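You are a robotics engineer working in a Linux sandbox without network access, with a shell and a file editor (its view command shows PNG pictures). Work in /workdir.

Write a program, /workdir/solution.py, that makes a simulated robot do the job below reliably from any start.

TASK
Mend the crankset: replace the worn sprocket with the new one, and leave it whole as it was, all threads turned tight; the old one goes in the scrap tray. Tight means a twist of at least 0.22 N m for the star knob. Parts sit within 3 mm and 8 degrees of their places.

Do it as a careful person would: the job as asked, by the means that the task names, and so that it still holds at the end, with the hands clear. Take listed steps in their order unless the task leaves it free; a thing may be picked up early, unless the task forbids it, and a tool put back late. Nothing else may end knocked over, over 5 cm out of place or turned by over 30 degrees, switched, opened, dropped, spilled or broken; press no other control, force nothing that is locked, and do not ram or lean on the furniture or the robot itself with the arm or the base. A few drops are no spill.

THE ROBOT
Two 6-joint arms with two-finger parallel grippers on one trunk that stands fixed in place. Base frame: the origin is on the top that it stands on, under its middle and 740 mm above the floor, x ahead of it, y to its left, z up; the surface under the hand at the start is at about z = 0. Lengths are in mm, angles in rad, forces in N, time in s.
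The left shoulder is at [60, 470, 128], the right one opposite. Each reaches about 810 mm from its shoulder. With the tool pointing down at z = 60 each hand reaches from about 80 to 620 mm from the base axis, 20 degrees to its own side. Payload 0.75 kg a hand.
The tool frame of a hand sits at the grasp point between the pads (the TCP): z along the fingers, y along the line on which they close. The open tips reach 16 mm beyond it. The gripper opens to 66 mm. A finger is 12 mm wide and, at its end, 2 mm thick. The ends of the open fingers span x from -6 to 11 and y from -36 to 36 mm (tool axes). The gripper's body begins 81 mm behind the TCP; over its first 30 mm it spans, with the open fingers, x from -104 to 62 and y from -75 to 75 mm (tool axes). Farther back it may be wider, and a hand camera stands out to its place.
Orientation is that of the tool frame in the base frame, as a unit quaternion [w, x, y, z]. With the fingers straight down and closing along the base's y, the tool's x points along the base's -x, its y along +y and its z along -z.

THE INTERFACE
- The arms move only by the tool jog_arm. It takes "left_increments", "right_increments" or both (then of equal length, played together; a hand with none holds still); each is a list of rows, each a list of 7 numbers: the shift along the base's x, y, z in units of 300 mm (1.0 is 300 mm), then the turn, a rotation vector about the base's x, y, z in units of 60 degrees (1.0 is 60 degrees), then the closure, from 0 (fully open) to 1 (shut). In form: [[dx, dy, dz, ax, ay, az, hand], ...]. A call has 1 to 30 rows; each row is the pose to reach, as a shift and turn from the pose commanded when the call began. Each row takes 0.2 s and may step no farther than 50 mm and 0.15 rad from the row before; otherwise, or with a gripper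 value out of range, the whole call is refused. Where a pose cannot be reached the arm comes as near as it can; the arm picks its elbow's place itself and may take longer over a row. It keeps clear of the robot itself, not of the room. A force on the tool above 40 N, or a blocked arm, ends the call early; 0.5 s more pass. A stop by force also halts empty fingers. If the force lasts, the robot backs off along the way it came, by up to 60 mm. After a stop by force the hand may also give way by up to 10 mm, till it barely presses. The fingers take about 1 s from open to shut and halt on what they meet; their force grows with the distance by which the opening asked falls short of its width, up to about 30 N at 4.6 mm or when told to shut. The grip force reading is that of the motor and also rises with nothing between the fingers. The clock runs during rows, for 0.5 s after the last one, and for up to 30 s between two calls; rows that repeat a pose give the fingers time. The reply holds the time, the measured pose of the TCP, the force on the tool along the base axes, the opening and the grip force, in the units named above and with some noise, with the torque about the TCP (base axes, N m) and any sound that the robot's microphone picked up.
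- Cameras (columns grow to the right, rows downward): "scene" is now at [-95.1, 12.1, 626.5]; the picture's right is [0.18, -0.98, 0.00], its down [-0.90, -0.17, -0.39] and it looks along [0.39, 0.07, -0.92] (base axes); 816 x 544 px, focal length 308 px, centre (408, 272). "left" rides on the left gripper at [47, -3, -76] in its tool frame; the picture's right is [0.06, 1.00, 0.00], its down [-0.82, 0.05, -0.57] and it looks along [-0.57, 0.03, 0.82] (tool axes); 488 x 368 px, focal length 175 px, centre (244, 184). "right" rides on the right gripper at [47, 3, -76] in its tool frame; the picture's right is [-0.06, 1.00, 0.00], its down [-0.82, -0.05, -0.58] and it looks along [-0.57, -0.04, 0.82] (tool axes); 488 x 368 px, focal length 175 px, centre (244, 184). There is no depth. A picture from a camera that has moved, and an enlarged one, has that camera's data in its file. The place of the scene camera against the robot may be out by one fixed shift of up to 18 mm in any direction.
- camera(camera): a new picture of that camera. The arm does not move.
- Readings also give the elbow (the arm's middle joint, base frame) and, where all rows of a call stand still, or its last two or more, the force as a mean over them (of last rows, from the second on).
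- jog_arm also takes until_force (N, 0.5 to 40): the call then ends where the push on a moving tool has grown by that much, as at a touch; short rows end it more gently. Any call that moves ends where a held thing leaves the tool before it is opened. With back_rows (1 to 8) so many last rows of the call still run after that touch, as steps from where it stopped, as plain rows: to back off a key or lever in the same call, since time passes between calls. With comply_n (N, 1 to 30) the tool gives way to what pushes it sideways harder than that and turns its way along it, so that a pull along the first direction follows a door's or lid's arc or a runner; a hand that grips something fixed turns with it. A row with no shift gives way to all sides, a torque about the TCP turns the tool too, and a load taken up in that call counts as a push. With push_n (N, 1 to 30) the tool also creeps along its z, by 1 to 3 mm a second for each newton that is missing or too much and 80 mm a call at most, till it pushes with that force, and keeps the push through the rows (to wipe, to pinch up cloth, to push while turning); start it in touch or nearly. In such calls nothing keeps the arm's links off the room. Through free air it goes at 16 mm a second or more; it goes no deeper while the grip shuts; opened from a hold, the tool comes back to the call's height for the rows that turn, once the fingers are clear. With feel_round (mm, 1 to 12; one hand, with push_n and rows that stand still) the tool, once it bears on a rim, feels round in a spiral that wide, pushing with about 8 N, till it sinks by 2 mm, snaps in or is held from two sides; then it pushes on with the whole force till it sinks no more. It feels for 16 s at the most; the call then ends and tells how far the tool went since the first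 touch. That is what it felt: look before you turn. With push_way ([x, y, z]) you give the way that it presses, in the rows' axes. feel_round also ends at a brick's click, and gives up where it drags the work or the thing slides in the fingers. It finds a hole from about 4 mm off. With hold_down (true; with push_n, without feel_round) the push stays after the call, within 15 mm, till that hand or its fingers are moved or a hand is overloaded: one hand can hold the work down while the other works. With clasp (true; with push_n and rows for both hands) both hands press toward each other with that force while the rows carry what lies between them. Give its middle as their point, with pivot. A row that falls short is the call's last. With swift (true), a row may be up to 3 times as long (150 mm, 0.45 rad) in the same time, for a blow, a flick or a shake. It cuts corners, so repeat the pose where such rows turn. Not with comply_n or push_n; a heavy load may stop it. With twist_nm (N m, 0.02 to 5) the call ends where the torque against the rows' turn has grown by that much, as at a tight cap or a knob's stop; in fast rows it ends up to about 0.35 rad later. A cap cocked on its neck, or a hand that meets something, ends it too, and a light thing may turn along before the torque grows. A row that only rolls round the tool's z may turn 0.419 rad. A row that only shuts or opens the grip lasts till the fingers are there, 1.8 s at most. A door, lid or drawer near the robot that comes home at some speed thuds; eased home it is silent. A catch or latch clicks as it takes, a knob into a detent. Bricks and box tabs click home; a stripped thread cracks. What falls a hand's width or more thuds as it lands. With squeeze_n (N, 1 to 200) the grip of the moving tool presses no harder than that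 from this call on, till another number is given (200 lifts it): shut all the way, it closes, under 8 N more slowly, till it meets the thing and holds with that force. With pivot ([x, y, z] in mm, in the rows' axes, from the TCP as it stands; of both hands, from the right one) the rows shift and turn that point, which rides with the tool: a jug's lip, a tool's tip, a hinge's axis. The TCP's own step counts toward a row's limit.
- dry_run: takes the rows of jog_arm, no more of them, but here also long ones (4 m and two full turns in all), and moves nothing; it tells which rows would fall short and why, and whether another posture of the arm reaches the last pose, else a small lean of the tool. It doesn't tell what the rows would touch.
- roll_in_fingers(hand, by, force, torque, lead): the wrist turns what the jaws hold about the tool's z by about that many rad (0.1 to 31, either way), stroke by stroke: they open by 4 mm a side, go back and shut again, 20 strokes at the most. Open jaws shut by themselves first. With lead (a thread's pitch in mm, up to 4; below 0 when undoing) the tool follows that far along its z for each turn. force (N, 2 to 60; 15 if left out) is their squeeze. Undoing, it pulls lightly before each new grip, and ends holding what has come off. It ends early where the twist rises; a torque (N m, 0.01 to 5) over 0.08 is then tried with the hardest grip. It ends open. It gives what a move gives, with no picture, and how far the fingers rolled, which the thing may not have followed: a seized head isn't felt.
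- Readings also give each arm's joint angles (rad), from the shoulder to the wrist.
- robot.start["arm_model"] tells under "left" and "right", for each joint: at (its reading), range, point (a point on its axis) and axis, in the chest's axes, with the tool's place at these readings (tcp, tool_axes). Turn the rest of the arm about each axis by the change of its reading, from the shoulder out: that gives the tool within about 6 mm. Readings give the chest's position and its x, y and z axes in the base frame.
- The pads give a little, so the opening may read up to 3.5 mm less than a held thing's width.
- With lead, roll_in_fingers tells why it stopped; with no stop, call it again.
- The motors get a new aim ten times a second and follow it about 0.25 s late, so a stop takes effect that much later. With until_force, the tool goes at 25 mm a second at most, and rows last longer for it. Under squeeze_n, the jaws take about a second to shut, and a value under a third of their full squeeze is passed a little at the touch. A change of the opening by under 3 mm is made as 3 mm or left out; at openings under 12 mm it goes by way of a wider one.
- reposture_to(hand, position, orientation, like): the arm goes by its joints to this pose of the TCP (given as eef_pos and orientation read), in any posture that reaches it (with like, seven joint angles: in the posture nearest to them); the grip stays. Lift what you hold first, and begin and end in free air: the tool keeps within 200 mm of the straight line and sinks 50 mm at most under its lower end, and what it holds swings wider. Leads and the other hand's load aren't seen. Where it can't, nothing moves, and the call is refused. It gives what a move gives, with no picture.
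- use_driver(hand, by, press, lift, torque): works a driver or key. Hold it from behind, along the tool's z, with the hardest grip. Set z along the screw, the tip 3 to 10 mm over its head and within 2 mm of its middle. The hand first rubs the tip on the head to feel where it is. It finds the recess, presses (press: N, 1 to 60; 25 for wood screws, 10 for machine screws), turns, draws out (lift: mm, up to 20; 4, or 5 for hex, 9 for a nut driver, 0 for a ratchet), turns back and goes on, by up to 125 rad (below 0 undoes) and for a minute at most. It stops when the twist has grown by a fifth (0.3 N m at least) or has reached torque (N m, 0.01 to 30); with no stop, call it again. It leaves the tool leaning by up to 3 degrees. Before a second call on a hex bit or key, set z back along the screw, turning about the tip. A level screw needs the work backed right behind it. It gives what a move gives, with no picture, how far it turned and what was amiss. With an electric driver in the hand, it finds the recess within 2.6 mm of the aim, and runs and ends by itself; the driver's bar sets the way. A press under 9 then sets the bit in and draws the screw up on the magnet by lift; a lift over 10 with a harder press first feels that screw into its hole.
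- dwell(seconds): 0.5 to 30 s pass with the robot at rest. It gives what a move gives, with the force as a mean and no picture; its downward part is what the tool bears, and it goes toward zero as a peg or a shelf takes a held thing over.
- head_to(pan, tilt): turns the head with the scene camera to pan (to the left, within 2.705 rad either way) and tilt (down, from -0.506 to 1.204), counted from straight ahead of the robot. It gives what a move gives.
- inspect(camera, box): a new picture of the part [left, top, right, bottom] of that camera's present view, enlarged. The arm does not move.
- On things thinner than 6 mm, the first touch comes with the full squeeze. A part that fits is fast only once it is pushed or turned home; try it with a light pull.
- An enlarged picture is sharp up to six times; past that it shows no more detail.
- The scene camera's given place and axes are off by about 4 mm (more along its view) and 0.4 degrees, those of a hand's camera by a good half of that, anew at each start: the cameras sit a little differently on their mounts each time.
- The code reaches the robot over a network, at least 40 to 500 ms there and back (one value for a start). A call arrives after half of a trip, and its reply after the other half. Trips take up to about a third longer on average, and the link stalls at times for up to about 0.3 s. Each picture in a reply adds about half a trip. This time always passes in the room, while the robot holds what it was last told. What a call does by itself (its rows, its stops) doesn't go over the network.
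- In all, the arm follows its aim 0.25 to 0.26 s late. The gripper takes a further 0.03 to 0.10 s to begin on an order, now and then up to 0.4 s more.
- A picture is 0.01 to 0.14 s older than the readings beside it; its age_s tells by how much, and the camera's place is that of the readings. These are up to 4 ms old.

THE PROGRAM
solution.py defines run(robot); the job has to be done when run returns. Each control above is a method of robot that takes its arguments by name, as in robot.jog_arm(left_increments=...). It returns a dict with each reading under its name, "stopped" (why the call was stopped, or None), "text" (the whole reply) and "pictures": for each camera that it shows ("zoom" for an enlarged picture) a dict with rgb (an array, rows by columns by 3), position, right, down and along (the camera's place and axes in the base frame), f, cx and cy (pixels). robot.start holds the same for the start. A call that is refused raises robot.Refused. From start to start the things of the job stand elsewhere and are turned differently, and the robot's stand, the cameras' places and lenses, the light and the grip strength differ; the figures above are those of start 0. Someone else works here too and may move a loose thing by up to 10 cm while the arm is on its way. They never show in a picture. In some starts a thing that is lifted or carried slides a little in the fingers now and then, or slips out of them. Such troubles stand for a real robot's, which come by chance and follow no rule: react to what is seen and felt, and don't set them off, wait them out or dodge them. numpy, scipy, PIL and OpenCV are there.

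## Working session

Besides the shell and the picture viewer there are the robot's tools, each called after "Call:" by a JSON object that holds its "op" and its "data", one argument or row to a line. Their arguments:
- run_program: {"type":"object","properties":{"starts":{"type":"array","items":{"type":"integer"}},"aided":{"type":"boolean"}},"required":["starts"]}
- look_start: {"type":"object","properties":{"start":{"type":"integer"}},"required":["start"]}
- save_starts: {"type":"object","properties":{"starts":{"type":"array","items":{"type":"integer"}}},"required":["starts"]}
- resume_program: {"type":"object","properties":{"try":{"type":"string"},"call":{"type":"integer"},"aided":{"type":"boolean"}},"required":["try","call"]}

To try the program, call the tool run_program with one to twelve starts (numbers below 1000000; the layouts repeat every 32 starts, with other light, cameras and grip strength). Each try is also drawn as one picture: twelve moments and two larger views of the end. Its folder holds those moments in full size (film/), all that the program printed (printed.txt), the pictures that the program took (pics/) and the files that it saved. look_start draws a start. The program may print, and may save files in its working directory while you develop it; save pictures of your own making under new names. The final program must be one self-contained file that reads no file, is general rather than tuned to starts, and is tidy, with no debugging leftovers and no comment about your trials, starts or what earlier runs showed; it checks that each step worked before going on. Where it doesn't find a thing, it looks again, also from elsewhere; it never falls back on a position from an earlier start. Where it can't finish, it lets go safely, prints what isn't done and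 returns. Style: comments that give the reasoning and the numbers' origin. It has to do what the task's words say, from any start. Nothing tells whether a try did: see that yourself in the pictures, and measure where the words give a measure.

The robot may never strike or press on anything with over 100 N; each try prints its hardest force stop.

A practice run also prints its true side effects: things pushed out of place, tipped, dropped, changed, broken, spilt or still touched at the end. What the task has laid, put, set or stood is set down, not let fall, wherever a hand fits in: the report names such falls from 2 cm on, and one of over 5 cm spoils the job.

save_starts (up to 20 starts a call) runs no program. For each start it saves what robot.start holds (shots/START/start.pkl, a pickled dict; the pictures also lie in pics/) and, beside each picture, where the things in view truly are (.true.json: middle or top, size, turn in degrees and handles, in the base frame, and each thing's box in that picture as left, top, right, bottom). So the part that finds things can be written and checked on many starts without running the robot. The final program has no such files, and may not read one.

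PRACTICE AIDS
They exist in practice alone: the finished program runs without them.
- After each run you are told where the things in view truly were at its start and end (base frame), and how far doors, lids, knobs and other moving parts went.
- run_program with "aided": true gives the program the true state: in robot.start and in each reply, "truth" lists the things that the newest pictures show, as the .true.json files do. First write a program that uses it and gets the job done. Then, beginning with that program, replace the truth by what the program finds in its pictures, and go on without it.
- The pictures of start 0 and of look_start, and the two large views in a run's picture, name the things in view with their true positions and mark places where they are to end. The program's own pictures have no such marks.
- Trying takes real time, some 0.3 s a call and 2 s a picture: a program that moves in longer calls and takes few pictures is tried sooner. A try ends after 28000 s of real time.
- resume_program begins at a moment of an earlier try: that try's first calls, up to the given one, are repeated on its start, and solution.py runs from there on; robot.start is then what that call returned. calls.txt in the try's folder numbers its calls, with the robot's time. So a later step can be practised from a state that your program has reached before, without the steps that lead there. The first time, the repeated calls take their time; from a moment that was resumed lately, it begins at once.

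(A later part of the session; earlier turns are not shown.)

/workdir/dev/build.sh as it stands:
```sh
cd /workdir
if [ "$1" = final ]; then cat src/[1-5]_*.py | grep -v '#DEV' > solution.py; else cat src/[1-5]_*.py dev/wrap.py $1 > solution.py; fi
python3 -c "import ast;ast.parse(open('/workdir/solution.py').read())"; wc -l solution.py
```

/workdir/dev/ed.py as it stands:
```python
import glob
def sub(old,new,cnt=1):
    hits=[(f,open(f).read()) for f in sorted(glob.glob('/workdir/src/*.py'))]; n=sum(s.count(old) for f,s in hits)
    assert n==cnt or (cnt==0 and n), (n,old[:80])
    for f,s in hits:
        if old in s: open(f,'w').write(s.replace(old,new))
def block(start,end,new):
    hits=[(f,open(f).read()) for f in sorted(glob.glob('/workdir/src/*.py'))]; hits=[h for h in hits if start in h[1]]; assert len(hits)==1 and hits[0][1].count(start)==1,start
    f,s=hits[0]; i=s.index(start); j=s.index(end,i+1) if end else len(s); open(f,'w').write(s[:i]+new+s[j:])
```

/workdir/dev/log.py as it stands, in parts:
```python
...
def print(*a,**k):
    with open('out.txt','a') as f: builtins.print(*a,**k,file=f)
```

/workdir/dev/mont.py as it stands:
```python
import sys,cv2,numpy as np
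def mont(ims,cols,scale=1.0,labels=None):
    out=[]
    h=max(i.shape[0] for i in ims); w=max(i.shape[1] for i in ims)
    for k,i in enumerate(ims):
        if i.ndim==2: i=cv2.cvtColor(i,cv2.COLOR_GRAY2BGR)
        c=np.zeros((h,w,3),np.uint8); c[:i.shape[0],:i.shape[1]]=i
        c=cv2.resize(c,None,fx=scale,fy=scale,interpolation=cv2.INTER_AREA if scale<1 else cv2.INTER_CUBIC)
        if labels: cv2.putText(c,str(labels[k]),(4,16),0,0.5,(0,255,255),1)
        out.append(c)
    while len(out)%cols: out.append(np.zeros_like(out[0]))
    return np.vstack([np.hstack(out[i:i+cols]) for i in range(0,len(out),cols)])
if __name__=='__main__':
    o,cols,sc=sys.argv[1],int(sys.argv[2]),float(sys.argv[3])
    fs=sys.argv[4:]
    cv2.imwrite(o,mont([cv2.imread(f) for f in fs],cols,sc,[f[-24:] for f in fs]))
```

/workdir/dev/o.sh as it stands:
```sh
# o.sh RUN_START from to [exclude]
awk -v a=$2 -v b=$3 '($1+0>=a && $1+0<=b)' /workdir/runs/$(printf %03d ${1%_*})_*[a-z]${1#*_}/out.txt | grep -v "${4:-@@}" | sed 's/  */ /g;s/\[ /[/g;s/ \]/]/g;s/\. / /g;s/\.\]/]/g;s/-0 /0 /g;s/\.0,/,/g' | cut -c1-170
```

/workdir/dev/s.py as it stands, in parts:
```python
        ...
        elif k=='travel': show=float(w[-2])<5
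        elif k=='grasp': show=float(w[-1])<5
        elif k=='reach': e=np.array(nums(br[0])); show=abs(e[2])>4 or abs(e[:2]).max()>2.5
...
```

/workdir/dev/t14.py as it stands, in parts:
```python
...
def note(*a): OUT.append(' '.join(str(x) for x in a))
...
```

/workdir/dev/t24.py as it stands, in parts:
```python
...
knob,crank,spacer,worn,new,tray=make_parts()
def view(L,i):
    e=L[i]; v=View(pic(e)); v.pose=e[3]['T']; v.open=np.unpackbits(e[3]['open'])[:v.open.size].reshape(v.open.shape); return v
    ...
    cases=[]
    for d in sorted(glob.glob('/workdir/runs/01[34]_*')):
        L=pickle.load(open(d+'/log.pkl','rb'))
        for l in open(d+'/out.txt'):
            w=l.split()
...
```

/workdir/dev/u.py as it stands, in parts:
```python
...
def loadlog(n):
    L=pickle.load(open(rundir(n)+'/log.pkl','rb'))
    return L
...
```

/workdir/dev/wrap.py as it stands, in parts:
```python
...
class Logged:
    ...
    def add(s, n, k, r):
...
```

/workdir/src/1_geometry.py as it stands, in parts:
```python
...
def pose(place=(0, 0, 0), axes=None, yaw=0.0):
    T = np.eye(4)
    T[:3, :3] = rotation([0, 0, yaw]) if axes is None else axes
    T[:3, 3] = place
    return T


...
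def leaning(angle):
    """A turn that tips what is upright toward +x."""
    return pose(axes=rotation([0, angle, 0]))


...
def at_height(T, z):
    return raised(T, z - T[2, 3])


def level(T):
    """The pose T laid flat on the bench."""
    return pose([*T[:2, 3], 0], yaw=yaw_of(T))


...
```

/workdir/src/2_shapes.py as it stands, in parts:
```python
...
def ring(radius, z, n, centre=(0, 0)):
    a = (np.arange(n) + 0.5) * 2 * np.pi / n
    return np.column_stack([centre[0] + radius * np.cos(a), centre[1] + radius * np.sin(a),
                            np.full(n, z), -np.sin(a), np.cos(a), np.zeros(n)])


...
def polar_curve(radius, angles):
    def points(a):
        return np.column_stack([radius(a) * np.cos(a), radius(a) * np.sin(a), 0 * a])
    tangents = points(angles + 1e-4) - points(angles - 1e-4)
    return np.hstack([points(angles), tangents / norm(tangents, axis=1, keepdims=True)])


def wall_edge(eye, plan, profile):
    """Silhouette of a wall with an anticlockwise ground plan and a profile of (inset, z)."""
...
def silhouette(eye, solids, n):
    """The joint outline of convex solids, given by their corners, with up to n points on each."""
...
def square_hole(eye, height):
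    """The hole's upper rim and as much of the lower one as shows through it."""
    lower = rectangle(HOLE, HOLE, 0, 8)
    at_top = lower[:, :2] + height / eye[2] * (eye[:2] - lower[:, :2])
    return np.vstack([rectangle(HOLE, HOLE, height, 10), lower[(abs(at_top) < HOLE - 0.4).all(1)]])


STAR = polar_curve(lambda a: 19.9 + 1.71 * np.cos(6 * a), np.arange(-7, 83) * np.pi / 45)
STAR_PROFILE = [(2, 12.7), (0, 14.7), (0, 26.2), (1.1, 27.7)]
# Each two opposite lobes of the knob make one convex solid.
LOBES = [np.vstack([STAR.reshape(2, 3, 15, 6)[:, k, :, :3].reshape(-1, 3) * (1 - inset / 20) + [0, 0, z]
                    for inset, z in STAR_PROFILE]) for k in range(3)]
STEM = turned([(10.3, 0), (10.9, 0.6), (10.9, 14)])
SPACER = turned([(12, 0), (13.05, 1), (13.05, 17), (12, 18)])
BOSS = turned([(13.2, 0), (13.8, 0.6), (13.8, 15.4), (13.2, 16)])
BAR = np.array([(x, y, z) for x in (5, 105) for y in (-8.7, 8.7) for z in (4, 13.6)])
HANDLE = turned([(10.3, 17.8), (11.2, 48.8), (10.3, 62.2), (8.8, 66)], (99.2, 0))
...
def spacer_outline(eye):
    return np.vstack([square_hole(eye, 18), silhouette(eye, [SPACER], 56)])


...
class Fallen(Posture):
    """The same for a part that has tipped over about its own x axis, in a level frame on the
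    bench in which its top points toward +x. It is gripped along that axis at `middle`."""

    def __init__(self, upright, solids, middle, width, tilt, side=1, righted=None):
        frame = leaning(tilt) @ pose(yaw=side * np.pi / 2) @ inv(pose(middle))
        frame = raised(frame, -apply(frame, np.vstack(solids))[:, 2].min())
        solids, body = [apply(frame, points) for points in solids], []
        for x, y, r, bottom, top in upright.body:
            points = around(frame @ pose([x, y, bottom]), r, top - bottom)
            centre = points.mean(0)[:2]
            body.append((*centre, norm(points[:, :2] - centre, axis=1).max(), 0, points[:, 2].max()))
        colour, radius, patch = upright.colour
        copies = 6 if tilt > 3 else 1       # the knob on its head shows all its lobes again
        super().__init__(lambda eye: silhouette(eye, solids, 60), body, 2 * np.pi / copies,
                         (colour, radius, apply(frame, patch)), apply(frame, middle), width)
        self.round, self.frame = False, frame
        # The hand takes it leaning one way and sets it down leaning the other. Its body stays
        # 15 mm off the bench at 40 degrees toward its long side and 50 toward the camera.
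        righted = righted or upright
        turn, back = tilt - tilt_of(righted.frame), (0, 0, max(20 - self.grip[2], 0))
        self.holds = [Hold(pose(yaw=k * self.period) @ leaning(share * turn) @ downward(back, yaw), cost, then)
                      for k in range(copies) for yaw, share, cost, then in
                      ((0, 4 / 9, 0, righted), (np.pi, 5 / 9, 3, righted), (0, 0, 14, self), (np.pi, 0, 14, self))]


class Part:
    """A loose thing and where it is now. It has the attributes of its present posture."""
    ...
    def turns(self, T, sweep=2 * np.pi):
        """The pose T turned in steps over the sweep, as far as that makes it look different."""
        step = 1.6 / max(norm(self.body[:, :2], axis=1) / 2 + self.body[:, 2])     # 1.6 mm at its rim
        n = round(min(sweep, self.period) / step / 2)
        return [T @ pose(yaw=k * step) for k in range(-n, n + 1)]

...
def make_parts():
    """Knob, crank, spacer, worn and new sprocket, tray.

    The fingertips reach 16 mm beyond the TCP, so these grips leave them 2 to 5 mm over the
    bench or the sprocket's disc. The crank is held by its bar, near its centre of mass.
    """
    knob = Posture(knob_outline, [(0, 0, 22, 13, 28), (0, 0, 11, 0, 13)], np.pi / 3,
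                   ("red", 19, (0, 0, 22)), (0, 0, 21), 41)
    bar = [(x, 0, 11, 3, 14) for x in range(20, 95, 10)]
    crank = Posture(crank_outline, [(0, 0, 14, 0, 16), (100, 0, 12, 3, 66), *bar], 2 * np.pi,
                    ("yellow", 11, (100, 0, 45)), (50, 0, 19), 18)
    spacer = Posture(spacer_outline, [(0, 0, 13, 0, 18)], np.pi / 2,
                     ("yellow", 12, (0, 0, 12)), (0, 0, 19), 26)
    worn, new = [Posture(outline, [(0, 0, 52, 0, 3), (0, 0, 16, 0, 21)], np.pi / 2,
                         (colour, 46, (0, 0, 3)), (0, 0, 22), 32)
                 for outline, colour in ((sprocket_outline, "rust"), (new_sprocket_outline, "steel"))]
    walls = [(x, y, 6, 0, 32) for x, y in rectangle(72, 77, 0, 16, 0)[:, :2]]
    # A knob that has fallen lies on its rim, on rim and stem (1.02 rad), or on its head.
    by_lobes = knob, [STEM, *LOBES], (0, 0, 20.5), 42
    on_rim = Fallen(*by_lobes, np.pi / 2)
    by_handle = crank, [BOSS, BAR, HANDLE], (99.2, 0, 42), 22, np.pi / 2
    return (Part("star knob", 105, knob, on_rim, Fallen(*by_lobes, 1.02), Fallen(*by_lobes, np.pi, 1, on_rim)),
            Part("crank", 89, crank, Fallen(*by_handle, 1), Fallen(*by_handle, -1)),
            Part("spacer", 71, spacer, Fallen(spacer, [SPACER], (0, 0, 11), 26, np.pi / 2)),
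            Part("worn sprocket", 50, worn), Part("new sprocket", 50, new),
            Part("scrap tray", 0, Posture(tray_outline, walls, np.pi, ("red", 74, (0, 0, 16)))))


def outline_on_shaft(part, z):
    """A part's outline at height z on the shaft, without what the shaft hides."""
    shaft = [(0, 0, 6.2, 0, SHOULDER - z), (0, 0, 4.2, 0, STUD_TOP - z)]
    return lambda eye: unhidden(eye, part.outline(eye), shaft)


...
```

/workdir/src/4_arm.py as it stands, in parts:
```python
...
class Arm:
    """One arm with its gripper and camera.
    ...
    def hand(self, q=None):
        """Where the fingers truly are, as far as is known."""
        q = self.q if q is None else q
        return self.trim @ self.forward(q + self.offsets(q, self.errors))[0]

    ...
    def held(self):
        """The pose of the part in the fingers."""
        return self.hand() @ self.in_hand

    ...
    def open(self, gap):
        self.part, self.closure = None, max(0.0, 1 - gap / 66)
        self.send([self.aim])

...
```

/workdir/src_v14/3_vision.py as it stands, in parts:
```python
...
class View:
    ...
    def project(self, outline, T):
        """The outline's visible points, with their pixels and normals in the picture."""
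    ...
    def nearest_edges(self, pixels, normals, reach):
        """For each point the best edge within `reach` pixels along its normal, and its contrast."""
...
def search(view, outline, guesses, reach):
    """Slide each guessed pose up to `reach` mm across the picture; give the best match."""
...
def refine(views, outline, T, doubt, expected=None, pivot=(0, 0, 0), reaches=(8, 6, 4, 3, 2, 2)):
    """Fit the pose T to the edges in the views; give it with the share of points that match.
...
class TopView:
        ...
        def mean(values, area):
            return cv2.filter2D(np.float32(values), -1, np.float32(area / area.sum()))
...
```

View /workdir/dev/m.png

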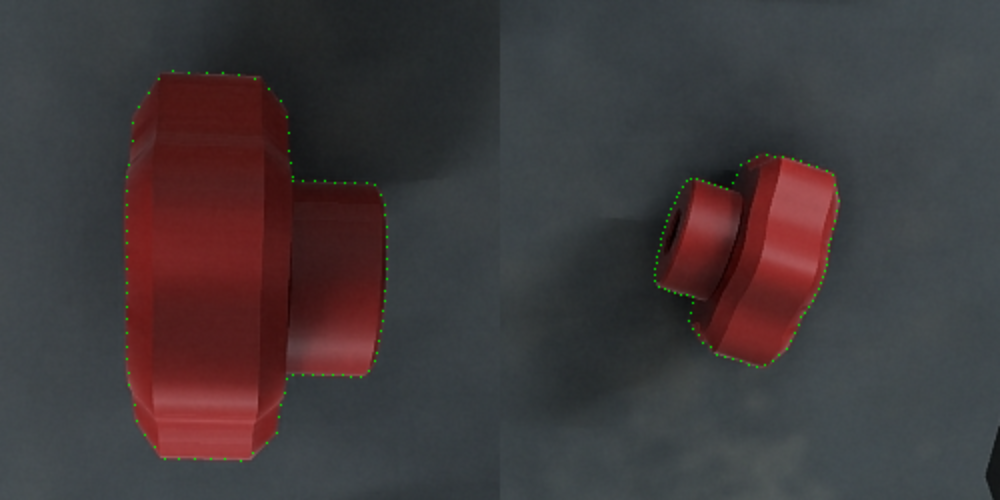

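```bash
cd /workdir/dev && cat > e33.py <<'EOF'
from ed import *
sub("19.9 + 1.71 *","20.1 + 1.71 *")
sub("[(2, 12.7), (0, 14.7), (0, 26.2), (1.1, 27.7)]","[(2.6, 11), (0, 15), (0, 24.6), (3.8, 28)]")
sub("[(10.3, 0), (10.9, 0.6), (10.9, 14)]","[(10.3, 0), (11, 0.7), (11, 14)]")
sub("[(12, 0), (13.05, 1), (13.05, 17), (12, 18)]","[(12.2, 0), (13.05, 0.9), (13.05, 17.1), (12.2, 18)]")
sub('''    return np.vstack([square_hole(eye, 18), silhouette(eye, [SPACER], 56)])''','''    face = ring(12.2, 18, 48)
    return np.vstack([square_hole(eye, 18), silhouette(eye, [SPACER], 56), face[face[:, :2] @ eye[:2] > 0]])''')
sub('''    """The same for a part that has tipped over about its own x axis, in a level frame on the
    bench in which its top points toward +x. It is gripped along that axis at `middle`."""

    def __init__(self, upright, solids, middle, width, tilt, side=1, righted=None):
        frame = leaning(tilt) @ pose(yaw=side * np.pi / 2) @ inv(pose(middle))''','''    """The same for a part that has fallen over, in a level frame on the bench under its point
    `middle`: it is turned by `spin` about its own axis, then tipped toward +x."""

    def __init__(self, upright, solids, middle, width, tilt, spin=0.0, righted=None):
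        frame = leaning(tilt) @ pose(yaw=spin) @ inv(pose(middle))''')
block('''    # A knob that has fallen''','''            Part("spacer"''','''    # A knob that has fallen lies on its rim, on rim and stem (1 rad), or on its head.
    by_lobes = knob, [STEM, *LOBES], (0, 0, 20), 41
    on_side = [Fallen(*by_lobes, tilt, k * np.pi / 12) for tilt in (np.pi / 2, 1) for k in range(4)]
    by_handle = crank, [BOSS, BAR, HANDLE], (99.2, 0, 42), 22, np.pi / 2
    return (Part("star knob", 105, knob, *on_side, Fallen(*by_lobes, np.pi, righted=on_side[0])),
            Part("crank", 89, crank, Fallen(*by_handle, np.pi / 2), Fallen(*by_handle, -np.pi / 2)),
''')
EOF
python3 e33.py; bash build.sh; cat > t26.py <<'EOF'
from t24 import *
P=dict(star=knob,crank=crank,spacer=spacer,worn=worn,new=new); R={}
for d in sorted(glob.glob('/workdir/runs/01[34]_*')):
    L=pickle.load(open(d+'/log.pkl','rb'))
    for l in open(d+'/out.txt'):
        w=l.split()
        if len(w)>2 and w[1] in('locate','grip','shaft') and w[2] in P:
            T,_,g=L[int(w[0])][3]['fits'][0]; p=P[w[2]]
            if g.mean()>.6 and (w[1]!='grip' or T[2,3]>115):
                v=view(L,int(w[0])); o=outline_on_shaft(p,p.seat) if w[1]=='shaft' else p.outline
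                T2,q=refine([v],o,T,[20,20,3,.015,.015,.1],T,reaches=(4,3,2,2)); z=[0,T[2,3],p.seat][['locate','grip','shaft'].index(w[1])]
                R.setdefault((w[2],w[1]),[]).append((T[2,3]-z,T2[2,3]-z,g.mean(),q,*(inv(L[int(w[0])][3]['H'])@(T2-T))[:2,3]))
for k in sorted(R): print(k,len(R[k]),np.mean(R[k],0),np.min(R[k],0)[3].round(2))
EOF
python3 t26.py
```

```text
1816 solution.py
('crank', 'grip') 68 [ 0.    0.    0.77  0.77 -0.    0.  ] 0.62
('crank', 'locate') 56 [-0.83 -0.8   0.74  0.74  0.02  0.  ] 0.63
('crank', 'shaft') 21 [ 2.14  2.31  0.84  0.84  0.01 -0.01] 0.78
('new', 'grip') 44 [ 0.   -0.    0.87  0.87  0.   -0.  ] 0.74
('new', 'locate') 25 [-0.58 -0.59  0.88  0.88 -0.    0.  ] 0.8
('new', 'shaft') 21 [ 0.04  0.02  0.83  0.82 -0.    0.  ] 0.75
('spacer', 'grip') 60 [ 0.   -0.21  0.91  0.87 -0.11  0.01] 0.78
('spacer', 'locate') 50 [ 0.64  0.88  0.86  0.87  0.07 -0.  ] 0.71
('spacer', 'shaft') 17 [ 0.38  0.23  0.89  0.9  -0.04  0.01] 0.8
('star', 'grip') 45 [ 0.    0.37  0.92  0.6  -0.08 -0.  ] 0.45
('star', 'locate') 46 [-0.07  1.08  0.98  0.95 -0.08 -0.02] 0.79
('star', 'shaft') 19 [-0.27  0.94  0.98  0.88 -0.09  0.01] 0.74
('worn', 'locate') 63 [ 0.33  0.35  0.82  0.83 -0.   -0.  ] 0.65
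```

```bash
cd /workdir/dev && cat > t27.py <<'EOF'
from t24 import *
C=[]
L=loadlog('14_29'); knob.posture=knob.postures[4]
for i in (449,487,492,453):
    v=view(L,i); T=search(v,knob.outline,knob.turns(level(L[i][3]['fits'][-1][0])),20); C.append(['side',v,refine([v],knob.outline,T,[20,20,5,.01,.01,.1],level(T))[0],0])
for d in sorted(glob.glob('/workdir/runs/01[34]_*'))[::3]:
    L=pickle.load(open(d+'/log.pkl','rb')); seen=set()
    for l in open(d+'/out.txt'):
        w=l.split()
        if len(w)>2 and w[1] in('locate','grip','shaft') and w[2]=='star' and w[1] not in seen:
            T,_,g=L[int(w[0])][3]['fits'][0]; seen.add(w[1])
            if g.mean()>.7: C.append([w[1],view(L,int(w[0])),T,dict(locate=0,grip=T[2,3],shaft=105)[w[1]]])
def model(p):
    R,A,z1,i1,z2,z3,i4,z4,i5,roll=p
    star=polar_curve(lambda a:R+A*np.cos(6*a),np.arange(-7,83)*np.pi/45)
    prof=[(i1,z1),(0,z2),(0,z3),(i4,z4),(i5,28)]
    lob=[np.vstack([star.reshape(2,3,15,6)[:,k,:,:3].reshape(-1,3)*(1-i/20)+[0,0,z] for i,z in prof]) for k in range(3)]
    return Fallen(knob.upright,[STEM,*lob],(0,0,20),42,np.pi/2,np.pi/6+roll/20).outline,lambda eye:wall_edge(eye,star,prof)
p=np.array([20,1.71,11,2.6,15,24.6,2.4,27.3,6,4.85])
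def score(p,keep=False):
    os=model(p); S={}
    for c in C:
        k,v,T,z=c; o=os[k!='side']
        T,q=refine([v],o,T,[20,20,1,.015,.015,.1],at_height(level(T),z),reaches=(6,4,3,2) if keep else (3,2))
        if keep: c[2]=T
        _,px,n=v.project(o,T); f,cc=v.nearest_edges(px,n,4); m=np.where(cc>0,((f-px)*n).sum(1),4); S.setdefault(k,[]).append((np.mean(np.log(1+(m/.7)**2)),q,T[2,3]-z))
    S={k:np.mean(x,0) for k,x in S.items()}
    return sum(x[0]+.1*x[2]**2*(k!='grip') for k,x in S.items()),{k:x[1:] for k,x in S.items()}
for step in (.5,.3,.2,.1,.1,.05):
    best=score(p,True)[0]; best=score(p)[0]
    for j in range(len(p)):
        for d in (step,-step):
            for _ in range(4):
                t=p.copy(); t[j]+=d; s=score(t)[0]
                if s<best: best,p=s,t
                else: break
print(p,score(p))
EOF
time python3 t27.py
```

```text
[20.1   1.76 10.9   3.1  13.75 24.9   3.2  27.3   3.9   5.05] (np.float64(0.7631683610510797), {'side': array([ 0.94, -0.  ]), 'grip': array([0.98, 0.86]), 'locate': array([0.97, 0.08]), 'shaft': array([0.96, 0.11])})
real	0m19.526s
user	0m19.488s
sys	0m0.228s
```

```bash
cd /workdir/dev && python3 - <<'EOF'
from ed import *
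sub("20.1 + 1.71 *","20.1 + 1.76 *")
sub("[(2.6, 11), (0, 15), (0, 24.6), (3.8, 28)]","[(3.1, 10.9), (0, 13.8), (0, 24.9), (3.9, 28)]")
EOF
cat > x_slip.py <<'EOF'

# ---- injected slips (development only)
SLIP = dict(rng=None, left=None, key=None, done=set())
WHICH = ('star knob', 'crank', 'spacer')
send0 = Arm.send
def send(self, aims):
    S = SLIP
    if S['rng'] is None: S['rng'] = np.random.default_rng(int(abs(self.q).sum() * 1e6))
    if self.part is None: S['left'] = None; S['key'] = None
    elif S['key'] is None:
        S['key'] = key = (self.part.name, self.hand()[2, 3] > 60)
        if key not in S['done'] and self.part.name in WHICH and S['rng'].random() < 0.6: S['left'] = int(S['rng'].integers(8, 40))
        S['done'].add(key)
    if S['left'] is not None:
        if S['left'] < len(aims):
            k, S['left'] = S['left'], None
            if k: send0(self, aims[:k])
            note('INJECT', self.part.name, self.held()[:3, 3])
            self.closure = 1 - (self.gap + 6) / 66; send0(self, [self.aim] * 2)
            self.closure = 1.0; self.aim_known = False
            return send0(self, [self.aim] * 2)
        S['left'] -= len(aims)
    return send0(self, aims)
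Arm.send = send
EOF
bash build.sh
```

```text
1816 solution.py
```

Call:
{"op": "run_program", "data": {
  "starts": [19,28,29,30],
  "aided": true
}}

```text
start 19: the program ran to its end; ended at 895 s after 594 calls; force stops 0; side effects: none; picture: runs/016_start19/film.png
truly, at the start (base frame, mm): new sprocket middle [189.0, 8.0, 11.0], turned -146.0 degrees; shaft spacer middle [50.0, 240.0, 80.0], turned 90.0 degrees; crank arm middle [98.0, 240.0, 122.0], turned 0.0 degrees; star knob middle [50.0, 240.0, 119.0], turned 90.0 degrees; worn sprocket middle [50.0, 240.0, 61.0], turned 90.0 degrees; scrap tray top [70.0, -160.0, 4.0], turned 90.0 degrees
truly, at the end (base frame, mm): new sprocket middle [50.0, 240.0, 61.0], turned -180.0 degrees; shaft spacer middle [50.0, 240.0, 80.0], turned 90.0 degrees; crank arm middle [98.0, 239.0, 122.0], turned -2.0 degrees; star knob middle [50.0, 240.0, 119.0], turned 106.0 degrees; worn sprocket middle [71.0, -162.0, 15.0], turned 88.0 degrees; scrap tray top [70.0, -159.0, 4.0], turned 90.0 degrees
The new sprocket is on, the star knob is tight and the worn one is in the tray.
calls 595 time 894.9 cpu 20

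start 28: the program ran to its end; ended at 882 s after 570 calls; force stops 0; side effects: none; picture: runs/016_start28/film.png
truly, at the start (base frame, mm): new sprocket middle [133.0, 59.0, 11.0], turned 43.0 degrees; shaft spacer middle [50.0, 190.0, 80.0], turned 90.0 degrees; crank arm middle [98.0, 190.0, 122.0], turned 0.0 degrees; star knob middle [50.0, 190.0, 119.0], turned 90.0 degrees; worn sprocket middle [50.0, 190.0, 61.0], turned 90.0 degrees; scrap tray top [70.0, -210.0, 4.0], turned 90.0 degrees
truly, at the end (base frame, mm): new sprocket middle [50.0, 190.0, 61.0], turned 0.0 degrees; shaft spacer middle [50.0, 190.0, 80.0], turned 0.0 degrees; crank arm middle [98.0, 189.0, 122.0], turned -2.0 degrees; star knob middle [50.0, 190.0, 119.0], turned -156.0 degrees; worn sprocket middle [69.0, -212.0, 15.0], turned 89.0 degrees; scrap tray top [70.0, -210.0, 4.0], turned 90.0 degrees
The new sprocket is on, the star knob is tight and the worn one is in the tray.
calls 571 time 881.8 cpu 22

start 29: the program ran to its end; ended at 959 s after 608 calls; force stops 0; side effects: none; picture: runs/016_start29/film.png
truly, at the start (base frame, mm): new sprocket middle [172.0, 66.0, 11.0], turned 40.0 degrees; shaft spacer middle [150.0, 240.0, 80.0], turned 90.0 degrees; crank arm middle [198.0, 240.0, 122.0], turned 0.0 degrees; star knob middle [150.0, 240.0, 119.0], turned 90.0 degrees; worn sprocket middle [150.0, 240.0, 61.0], turned 90.0 degrees; scrap tray top [170.0, -160.0, 4.0], turned 90.0 degrees
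truly, at the end (base frame, mm): new sprocket middle [150.0, 240.0, 61.0], turned 0.0 degrees; shaft spacer middle [150.0, 240.0, 80.0], turned 89.0 degrees; crank arm middle [198.0, 239.0, 122.0], turned -2.0 degrees; star knob middle [150.0, 240.0, 119.0], turned -149.0 degrees; worn sprocket middle [171.0, -160.0, 15.0], turned 91.0 degrees; scrap tray top [170.0, -159.0, 4.0], turned 90.0 degrees; scrap tray middle [170.0, -159.0, 16.0], turned 90.0 degrees
The new sprocket is on, the star knob is tight and the worn one is in the tray.
calls 609 time 959.4 cpu 24

start 30: the program ran to its end; ended at 971 s after 559 calls; force stops 0; side effects: none; picture: runs/016_start30/film.png
truly, at the start (base frame, mm): new sprocket middle [-1.0, -170.0, 11.0], turned 96.0 degrees; shaft spacer middle [150.0, -240.0, 80.0], turned -90.0 degrees; crank arm middle [102.0, -240.0, 122.0], turned -180.0 degrees; star knob middle [150.0, -240.0, 119.0], turned -90.0 degrees; worn sprocket middle [150.0, -240.0, 61.0], turned -90.0 degrees; scrap tray top [130.0, 160.0, 4.0], turned -90.0 degrees; sealed grease tub middle [520.0, -520.0, 30.0], turned -103.0 degrees; leaflet middle [371.0, 2.0, 133.0], turned -106.0 degrees
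truly, at the end (base frame, mm): new sprocket middle [150.0, -240.0, 61.0], turned 90.0 degrees; shaft spacer middle [150.0, -240.0, 80.0], turned -90.0 degrees; crank arm middle [102.0, -239.0, 122.0], turned 179.0 degrees; star knob middle [150.0, -240.0, 119.0], turned -30.0 degrees; worn sprocket middle [137.0, 160.0, 15.0], turned -88.0 degrees; scrap tray top [130.0, 160.0, 4.0], turned -90.0 degrees; sealed grease tub middle [520.0, -520.0, 30.0], turned -103.0 degrees
The new sprocket is on, the star knob is tight and the worn one is in the tray.
calls 560 time 971.2 cpu 21
```

```bash
cd /workdir/dev && sed -i "s/elif k=='grasp': show=float(w\[-1\])<5/elif k=='grasp': show=float(w[-1])<5 or 'ODD' in l/" s.py && python3 s.py 16 | head -60
```

```text
## 016_start19
   249 locate worn [92.7 73.9 -0.8] [0.3 4.9 -0.8 0.1 -0.9 0.4] 0.66 T[95, 70, 11.0],90,0
   252 locate new [194.7 9.7 -0.6] [9.1 1.4 0.5 -0 -0.2 11.6] 0.13 T[209, 39, 11.0],-147,0
   374 grip crank [-1.1 -0.3 0.5 -1.5 4.5 0] [49.8 -0.1 16.3] 0.71 17.2 T[99, 240, 131.0],0,2
   382 shaft crank [-0.5 0.4 2.3 -1.9 5.1 0.1] 0.8 T[100, 241, 119.0],0,5
   542 TIGHT 18.1 0.48 0.09
   580 locate scrap tray [64.7 -159.5 -5.9] [-1.3 2.5 -5.9 -2 -0.1 0.5] 0.78 T[70, -160, 16.0],90,0
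## 016_start28
   6 spot new 0 [-168.1 230.8 2.8] 41.0 0.19
   7 spot new 0 [-185.3 137.2 1.2] -42.0 0.13
   8 spot new 0 [-206.3 -141.8 1.5] 1.0 0.16
   167 grip crank [-0.6 0.7 4 3.3 3.5 -0.2] [50.4 -0.2 16.6] 0.73 17.3 T[-63, 155, 58.0],-60,5
   219 reach 5 [-0.1 1.6 -8.1 0.7 0.6 0.5] [2 -9 -2]
   235 grip new [0.1 0.2 -4.1 0.3 -0.7 -1.6] [0.3 -0 26.6] 0.82 31.2 T[50, 189, 145.0],-2,0
   267 locate spacer [227.6 244.7 -0.8] [17.8 -14.1 0.2 -0 -0 1.6] 0.07 T[242, 342, 9.0],92,0
   315 locate crank [-84.6 194.4 -1] [0.5 0.9 -1.4 -0.4 -0.6 -0.1] 0.64 T[-63, 155, 32.0],-60,1
   518 TIGHT 18.2 0.49 0.1
   568 locate scrap tray [71 -207.5 -3.5] [0.3 2.4 -4.7 1.6 -0.9 -0.1] 0.88 T[70, -210, 16.0],90,0
## 016_start29
   6 spot new 0 [-148.2 -151.7 -0.7] -11.0 0.19
   7 spot new 0 [-119.9 107.7 -1.9] -37.0 0.16
   8 spot new 0 [-117.4 250 -2.9] -30.0 0.15
   210 STOPPED stopped in row 6 (left hand): the held thing left the tool; the commanded pose is now the measured one [] [157.2 233.2 92] 
   210 LOST worn [157.2 233.2 92]
   219 == remove worn
   235 STOPPED stopped in row 9 (left hand): the held thing left the tool; the commanded pose is now the measured one [] [157.6 232.9 104.
   235 LOST worn [157.6 232.9 104.8]
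   244 == remove worn
   363 grip crank [-0.6 -0.1 2 -0.6 4.2 0.3] [50.5 -0.6 17.5] 0.66 17.2 T[201, 238, 168.0],0,2
   394 shaft crank [-0.9 -0.2 3.2 -1.7 5.6 -0] 0.85 T[200, 240, 119.0],0,4
   553 TIGHT 18.1 0.45 0.05
## 016_start30
   6 spot new 0 [283.9 -149 1.2] -10.0 0.19
   7 spot new 0 [596.3 -300.5 -1.4] -31.0 0.2
   8 spot new 0 [311.6 -36.7 -1] 37.0 0.14
   179 locate crank [343 -361.7 0.2] [0 -0.5 0.2 0.1 0.4 -0.4] 0.63 T[295, -337, 32.0],149,1
   226 reach 4 [0.3 -1.3 -4.4 -0.4 0.2 -0.4] [0 1 -4]
   507 TIGHT 18.1 0.46 0.08
   557 locate scrap tray [125 162.2 -5.1] [-5.2 0.2 -4.5 0.1 0.1 -0.1] 0.86 T[130, 160, 16.0],-90,0
```

```bash
cd /workdir/dev && bash o.sh 16_29 198 262 "spot\|travel"; bash o.sh 16_28 210 224 "spot"
```

```text
202 stand [0 0.2 -0.1 -0.1 0.1 0] 0.94
205 reach 2 [-0.4 -0.5 0.3 -0.3 0.1 0.3] [-1 -2 4]
208 reach 2 [-0.2 0.3 0.3 0.2 0 -0.2] [1 -4 -3]
209 shut worn sprocket 31.2 [1 -2 -1]
210 STOPPED stopped in row 6 (left hand): the held thing left the tool; the commanded pose is now the measured one [] [157.2 233.2 92] [-5.4 -101 -139 -0.3 206 4.5]
210 LOST worn sprocket [157.2 233.2 92]
217 aim [12.6 -8.6 0] [[-6.7 -15.4 7.7 -3.8 -7.7 -8.2]
219 shaft worn sprocket [0.6 -0.1 0.4 0.8 1.4 -0] 0.89 T[150, 240, 61.0],90,0
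219 == remove worn sprocket
224 stand [0.4 0 0.2 0.1 0.1 0] 0.91
226 reach 1 [0.5 0.2 -0.2 0 0 0.1] [2 -6 0]
233 reach 5 [0 1.4 0.2 0.4 0.2 0.2] [0 2 2]
234 shut worn sprocket 31.2 [1 0 2]
235 STOPPED stopped in row 9 (left hand): the held thing left the tool; the commanded pose is now the measured one [] [157.6 232.9 104.8] [1.4 -88.2 -109.5 -10.6 166.4 10
235 LOST worn sprocket [157.6 232.9 104.8]
242 aim [3.6 -7.5 0] [[2 -12.9 0.4 -0.9 -5.8 1.9]
244 shaft worn sprocket [0 -0.5 -0.6 0.4 0.3 0] 0.92 T[150, 240, 61.0],90,0
244 == remove worn sprocket
249 stand [-0.1 -0.3 -0.1 0.2 0.1 -0] 0.93
251 reach 1 [0.8 0.1 0.9 -0.3 0 0.1] [-1 -2 3]
258 reach 5 [-1.1 0.6 -2.1 -0.1 -0.2 -0.4] [1 -2 1]
259 shut worn sprocket 31.2 [0 -5 0]
262 grip worn sprocket [1.7 -0.1 0.9 -0.6 -0.4 0] [-2 0.2 21.5] 0.82 31.2 T[300, 14, 26.0],91,0
210 travel [201 -57 49] -0.0 z 161.0 2 12 12
212 grip worn sprocket [0.2 -0.1 -0.5 0.1 1.4 -0.1] [-0.5 0.1 24.9] 0.75 31.2 T[195, -55, 23.0],90,1
219 reach 5 [-0.1 1.6 -8.1 0.7 0.6 0.5] [2 -9 -2]
220 lower 5 [0 0.8 2.1 0 0.1 0.1] [3 -8 5]
221 lower 2.6 [0.1 -0.4 2.1 -0.3 -0.2 0.1] [0 -3 13]
```

```bash
cd /workdir/dev && grep calib ../runs/016_start29/out.txt | sed -n 4p; grep calib ../runs/014_start28/out.txt | sed -n 4p; python3 - <<'EOF'
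from u import *
for r,idx in (('16_29',(209,210,234,235,259,260)),('14_28',(204,205))):
    L=loadlog(r)
    for i in idx:
        e=L[i][2]; print(i,e['time_s'],len(L[i][1]['left_increments']),e['left_eef_pos'],e['left_wrist_force'],e['left_wrist_torque'],e['left_finger_gap'],e['left_finger_force'])
EOF
grep -c LOST ../runs/01[2346]_*/out.txt | grep -v ":0"; grep -h -B3 LOST ../runs/01[23]_*/out.txt | cut -c1-170
```

```text
23 calib [-0.5 -0.2 -0.6  3.9 -2.5 -0.3] [-4.2 -0.6  1.2] [157.5 233.1   0.2] -0.7 rms 0.62
20 calib [-0.3  0.  -0.3 -0.4  0.6  2.2] [-1.2 -0.  -0.8] [ 53.1 190.   -0.7] 0.1 rms 0.4
209 332.8 2 [161.7, 248.8, 71.7] [0.8, -2.2, -0.6] [-0.3, -0.03, -0.02] 31.2 27.2
210 334.7 22 [162.4, 248.4, 88.9] [0.8, 0.8, -0.1] [-0.03, 0.39, -0.03] 12.0 26.5
234 393.4 2 [162.8, 248.8, 72.4] [1.2, -0.1, 2.5] [-0.01, -0.03, -0.05] 31.2 26.7
235 395.7 21 [163.4, 248.1, 101.8] [1.3, -3.3, 4.5] [0.05, 0.28, 0.03] 12.0 27.0
259 454.2 2 [161.4, 249.0, 68.9] [0.4, -4.7, 0.3] [0.06, -0.01, 0.02] 31.2 27.0
260 459.2 22 [164.7, 249.9, 147.6] [0.7, -1.0, -7.2] [-0.26, -0.04, 0.01] 31.2 27.3
204 355.1 2 [42.1, 187.8, 89.9] [-0.9, 7.5, 3.8] [-0.13, -0.03, 0.15] 22.8 33.3
205 358.0 18 [40.4, 176.0, 131.5] [0.0, -0.3, 2.7] [0.26, 0.04, -0.03] 0.0 19.3
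../runs/013_start10/out.txt:1
../runs/013_start13/out.txt:1
../runs/014_start21/out.txt:1
../runs/014_start26/out.txt:1
../runs/014_start28/out.txt:1
../runs/016_start29/out.txt:2
312     reach 4 [-0.4  0.6 -0.1  0.2 -0.2  0.2] [2. 5. 1.]
313   shut crank 17.2 [-0.  4.  1.]
314 STOPPED stopped in row 6 (left hand): the held thing left the tool; the commanded pose is now the measured one [-40.1 151.3  43. ]
314 LOST crank [-40.1 151.3  43. ]
--
221   shut new sprocket 31.1 [-1.  3.  4.]
222   travel [105. 181. 158.] -1.0 z 158.0 2 12 12
223 STOPPED stopped in row 5 (left hand): the held thing left the tool; the commanded pose is now the measured one [194.8 -12.8 133.9]
223 LOST new sprocket [194.8 -12.8 133.9]
```

```bash
cd /workdir/dev && grep -h -B3 -A4 LOST ../runs/014_start2[16]/out.txt | cut -c1-150; bash build.sh dev/x_slip.py
```

```text
241   shut new sprocket 31.3 [-0. -5.  3.]
242   travel [ 148. -142.  158.] -180.0 z 158.0 2 12 12
243 STOPPED stopped in row 4 (right hand): the held thing left the tool; the commanded pose is now the measured one [  11.8 -177.1  120.1]
243 LOST new sprocket [  11.8 -177.1  120.1]
245   travel [ 295. -470.  315.] 34.0 z 315.0 2 12 12
251 aim [  7.7 -12.4   0. ] [[ -1.2 -16.2  14.8  -2.6 -16.3   3.1]
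 [  2.2  17.3   3.6   2.6   4.4   3.9]]
253 spot new sprocket [  11.1 -180.9   -3.5] 42.0 0.8
--
212     reach 2 [ 0.3  0.3 -0.2 -0.2 -0.   0.3] [ 1. -0.  3.]
213   shut new sprocket 31.2 [1. 3. 6.]
214 STOPPED stopped in row 7 (left hand): the held thing left the tool; the commanded pose is now the measured one [151.3  75.3  41.8]
214 LOST new sprocket [151.3  75.3  41.8]
216   travel [295. 470. 315.] 81.0 z 315.0 2 12 12
222 aim [18.6  4.9  0. ] [[-14.7 -16.2  27.5   1.8 -23.1 -12.8]
 [  4.   14.3   7.1   2.2   3.8   4.7]]
224 spot new sprocket [150.5  74.1  -2.2] 4.0 0.95
1840 solution.py
```

Call:
{"op": "run_program", "data": {
  "starts": [32,33,34,35,36,37],
  "aided": true
}}

```text
start 32: the program ran to its end; ended at 1151 s after 703 calls; force stops 0; side effects: none; picture: runs/017_start32/film.png
truly, at the start (base frame, mm): new sprocket middle [19.0, -202.0, 11.0], turned -49.0 degrees; shaft spacer middle [150.0, -140.0, 80.0], turned -90.0 degrees; crank arm middle [102.0, -140.0, 122.0], turned -180.0 degrees; star knob middle [150.0, -140.0, 119.0], turned -90.0 degrees; worn sprocket middle [150.0, -140.0, 61.0], turned -90.0 degrees; scrap tray top [130.0, 260.0, 4.0], turned -90.0 degrees; sealed grease tub middle [520.0, -420.0, 30.0], turned -103.0 degrees; scrap tray middle [130.0, 260.0, 16.0], turned -90.0 degrees
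truly, at the end (base frame, mm): new sprocket middle [150.0, -140.0, 61.0], turned -88.0 degrees; shaft spacer middle [150.0, -140.0, 80.0], turned -90.0 degrees; crank arm middle [102.0, -140.0, 122.0], turned 179.0 degrees; star knob middle [150.0, -140.0, 119.0], turned -29.0 degrees; worn sprocket middle [127.0, 264.0, 15.0], turned -74.0 degrees; scrap tray top [130.0, 260.0, 4.0], turned -90.0 degrees; sealed grease tub middle [520.0, -420.0, 30.0], turned -103.0 degrees; scrap tray middle [130.0, 260.0, 16.0], turned -90.0 degrees
The new sprocket is on, the star knob is tight and the worn one is in the tray.
calls 704 time 1151.1 cpu 41

start 33: the program ran to its end; ended at 1331 s after 661 calls; force stops 3, the hardest at 58 N; side effects: none; picture: runs/017_start33/film.png
truly, at the start (base frame, mm): new sprocket middle [156.0, -9.0, 11.0], turned 86.0 degrees; shaft spacer middle [50.0, 240.0, 80.0], turned 90.0 degrees; crank arm middle [98.0, 240.0, 122.0], turned 0.0 degrees; star knob middle [50.0, 240.0, 119.0], turned 90.0 degrees; worn sprocket middle [50.0, 240.0, 61.0], turned 90.0 degrees; scrap tray top [70.0, -160.0, 4.0], turned 90.0 degrees
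truly, at the end (base frame, mm): new sprocket middle [50.0, 240.0, 61.0], turned 90.0 degrees; shaft spacer middle [50.0, 240.0, 80.0], turned 90.0 degrees; crank arm middle [98.0, 238.0, 122.0], turned -2.0 degrees; star knob middle [50.0, 240.0, 119.0], turned -42.0 degrees; worn sprocket middle [71.0, -161.0, 15.0], turned 90.0 degrees; scrap tray top [70.0, -159.0, 4.0], turned 90.0 degrees
The new sprocket is on, the star knob is tight and the worn one is in the tray.
calls 662 time 1330.3 cpu 27

start 34: the program ran to its end; ended at 1974 s after 1077 calls; force stops 0; side effects: none; picture: runs/017_start34/film.png
truly, at the start (base frame, mm): new sprocket middle [154.0, 80.0, 11.0], turned -145.0 degrees; shaft spacer middle [50.0, 240.0, 80.0], turned 90.0 degrees; crank arm middle [98.0, 240.0, 122.0], turned 0.0 degrees; star knob middle [50.0, 240.0, 119.0], turned 90.0 degrees; worn sprocket middle [50.0, 240.0, 61.0], turned 90.0 degrees; scrap tray top [70.0, -160.0, 4.0], turned 90.0 degrees
truly, at the end (base frame, mm): new sprocket middle [50.0, 240.0, 61.0], turned 90.0 degrees; shaft spacer middle [50.0, 240.0, 80.0], turned 90.0 degrees; crank arm middle [100.0, 240.0, 119.0], turned 0.0 degrees; star knob middle [208.0, 116.0, 14.0], turned -114.0 degrees; worn sprocket middle [206.0, -36.0, 11.0], turned 90.0 degrees; scrap tray top [70.0, -160.0, 4.0], turned 90.0 degrees
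Stopped: six attempts to fit the star knob failed. Not done: fit the star knob; scrap the worn sprocket.
calls 1078 time 1973.6 cpu 78

start 35: the program ran to its end; ended at 989 s after 610 calls; force stops 0; side effects: none; picture: runs/017_start35/film.png
truly, at the start (base frame, mm): new sprocket middle [186.0, 177.0, 11.0], turned -108.0 degrees; shaft spacer middle [50.0, 240.0, 80.0], turned 90.0 degrees; crank arm middle [98.0, 240.0, 122.0], turned 0.0 degrees; star knob middle [50.0, 240.0, 119.0], turned 90.0 degrees; worn sprocket middle [50.0, 240.0, 61.0], turned 90.0 degrees; scrap tray top [70.0, -160.0, 4.0], turned 90.0 degrees
truly, at the end (base frame, mm): new sprocket middle [50.0, 240.0, 61.0], turned -93.0 degrees; shaft spacer middle [50.0, 240.0, 80.0], turned 90.0 degrees; crank arm middle [98.0, 239.0, 122.0], turned -2.0 degrees; star knob middle [50.0, 240.0, 119.0], turned -15.0 degrees; worn sprocket middle [70.0, -159.0, 15.0], turned 95.0 degrees; scrap tray top [70.0, -160.0, 4.0], turned 90.0 degrees
The new sprocket is on, the star knob is tight and the worn one is in the tray.
calls 611 time 988.8 cpu 25

start 36: the program ran to its end; ended at 400 s after 230 calls; force stops 0; side effects: cd knob is still touched; picture: runs/017_start36/film.png
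truly, at the start (base frame, mm): new sprocket middle [165.0, 46.0, 11.0], turned -145.0 degrees; shaft spacer middle [100.0, 190.0, 80.0], turned 90.0 degrees; crank arm middle [148.0, 190.0, 122.0], turned 0.0 degrees; star knob middle [100.0, 190.0, 119.0], turned 90.0 degrees; worn sprocket middle [100.0, 190.0, 61.0], turned 90.0 degrees; scrap tray top [120.0, -210.0, 4.0], turned 90.0 degrees; scrap tray middle [120.0, -210.0, 16.0], turned 90.0 degrees
truly, at the end (base frame, mm): new sprocket middle [165.0, 46.0, 11.0], turned -145.0 degrees; shaft spacer middle [100.0, 190.0, 80.0], turned 90.0 degrees; crank arm middle [148.0, 190.0, 122.0], turned 0.0 degrees; star knob middle [299.0, 471.0, 295.0], turned -112.0 degrees; worn sprocket middle [100.0, 190.0, 61.0], turned 90.0 degrees; scrap tray top [120.0, -210.0, 4.0], turned 90.0 degrees; scrap tray middle [120.0, -210.0, 16.0], turned 90.0 degrees
Stopped: the star knob could not be set down. Not done: remove the star knob; remove the crank; remove the spacer; remove the worn sprocket; fit the new sprocket; fit the spacer; fit the crank; fit the star knob; scrap the worn sprocket.
The left hand could not be cleared: GiveUp('the star knob could not be set down')
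calls 231 time 399.2 cpu 10

start 37: the program ran to its end; ended at 1458 s after 868 calls; force stops 0; side effects: none; picture: runs/017_start37/film.png
truly, at the start (base frame, mm): new sprocket middle [194.0, 68.0, 11.0], turned 98.0 degrees; shaft spacer middle [100.0, 240.0, 80.0], turned 90.0 degrees; crank arm middle [148.0, 240.0, 122.0], turned 0.0 degrees; star knob middle [100.0, 240.0, 119.0], turned 90.0 degrees; worn sprocket middle [100.0, 240.0, 61.0], turned 90.0 degrees; scrap tray top [120.0, -160.0, 4.0], turned 90.0 degrees
truly, at the end (base frame, mm): new sprocket middle [100.0, 240.0, 61.0], turned 90.0 degrees; shaft spacer middle [100.0, 240.0, 80.0], turned 88.0 degrees; crank arm middle [150.0, 241.0, 119.0], turned 0.0 degrees; star knob middle [204.0, 120.0, 14.0], turned -80.0 degrees; worn sprocket middle [262.0, -34.0, 11.0], turned 90.0 degrees; scrap tray top [120.0, -160.0, 4.0], turned 90.0 degrees
Stopped: the star knob could not be picked up. Not done: fit the star knob; scrap the worn sprocket.
calls 869 time 1457.7 cpu 66
```

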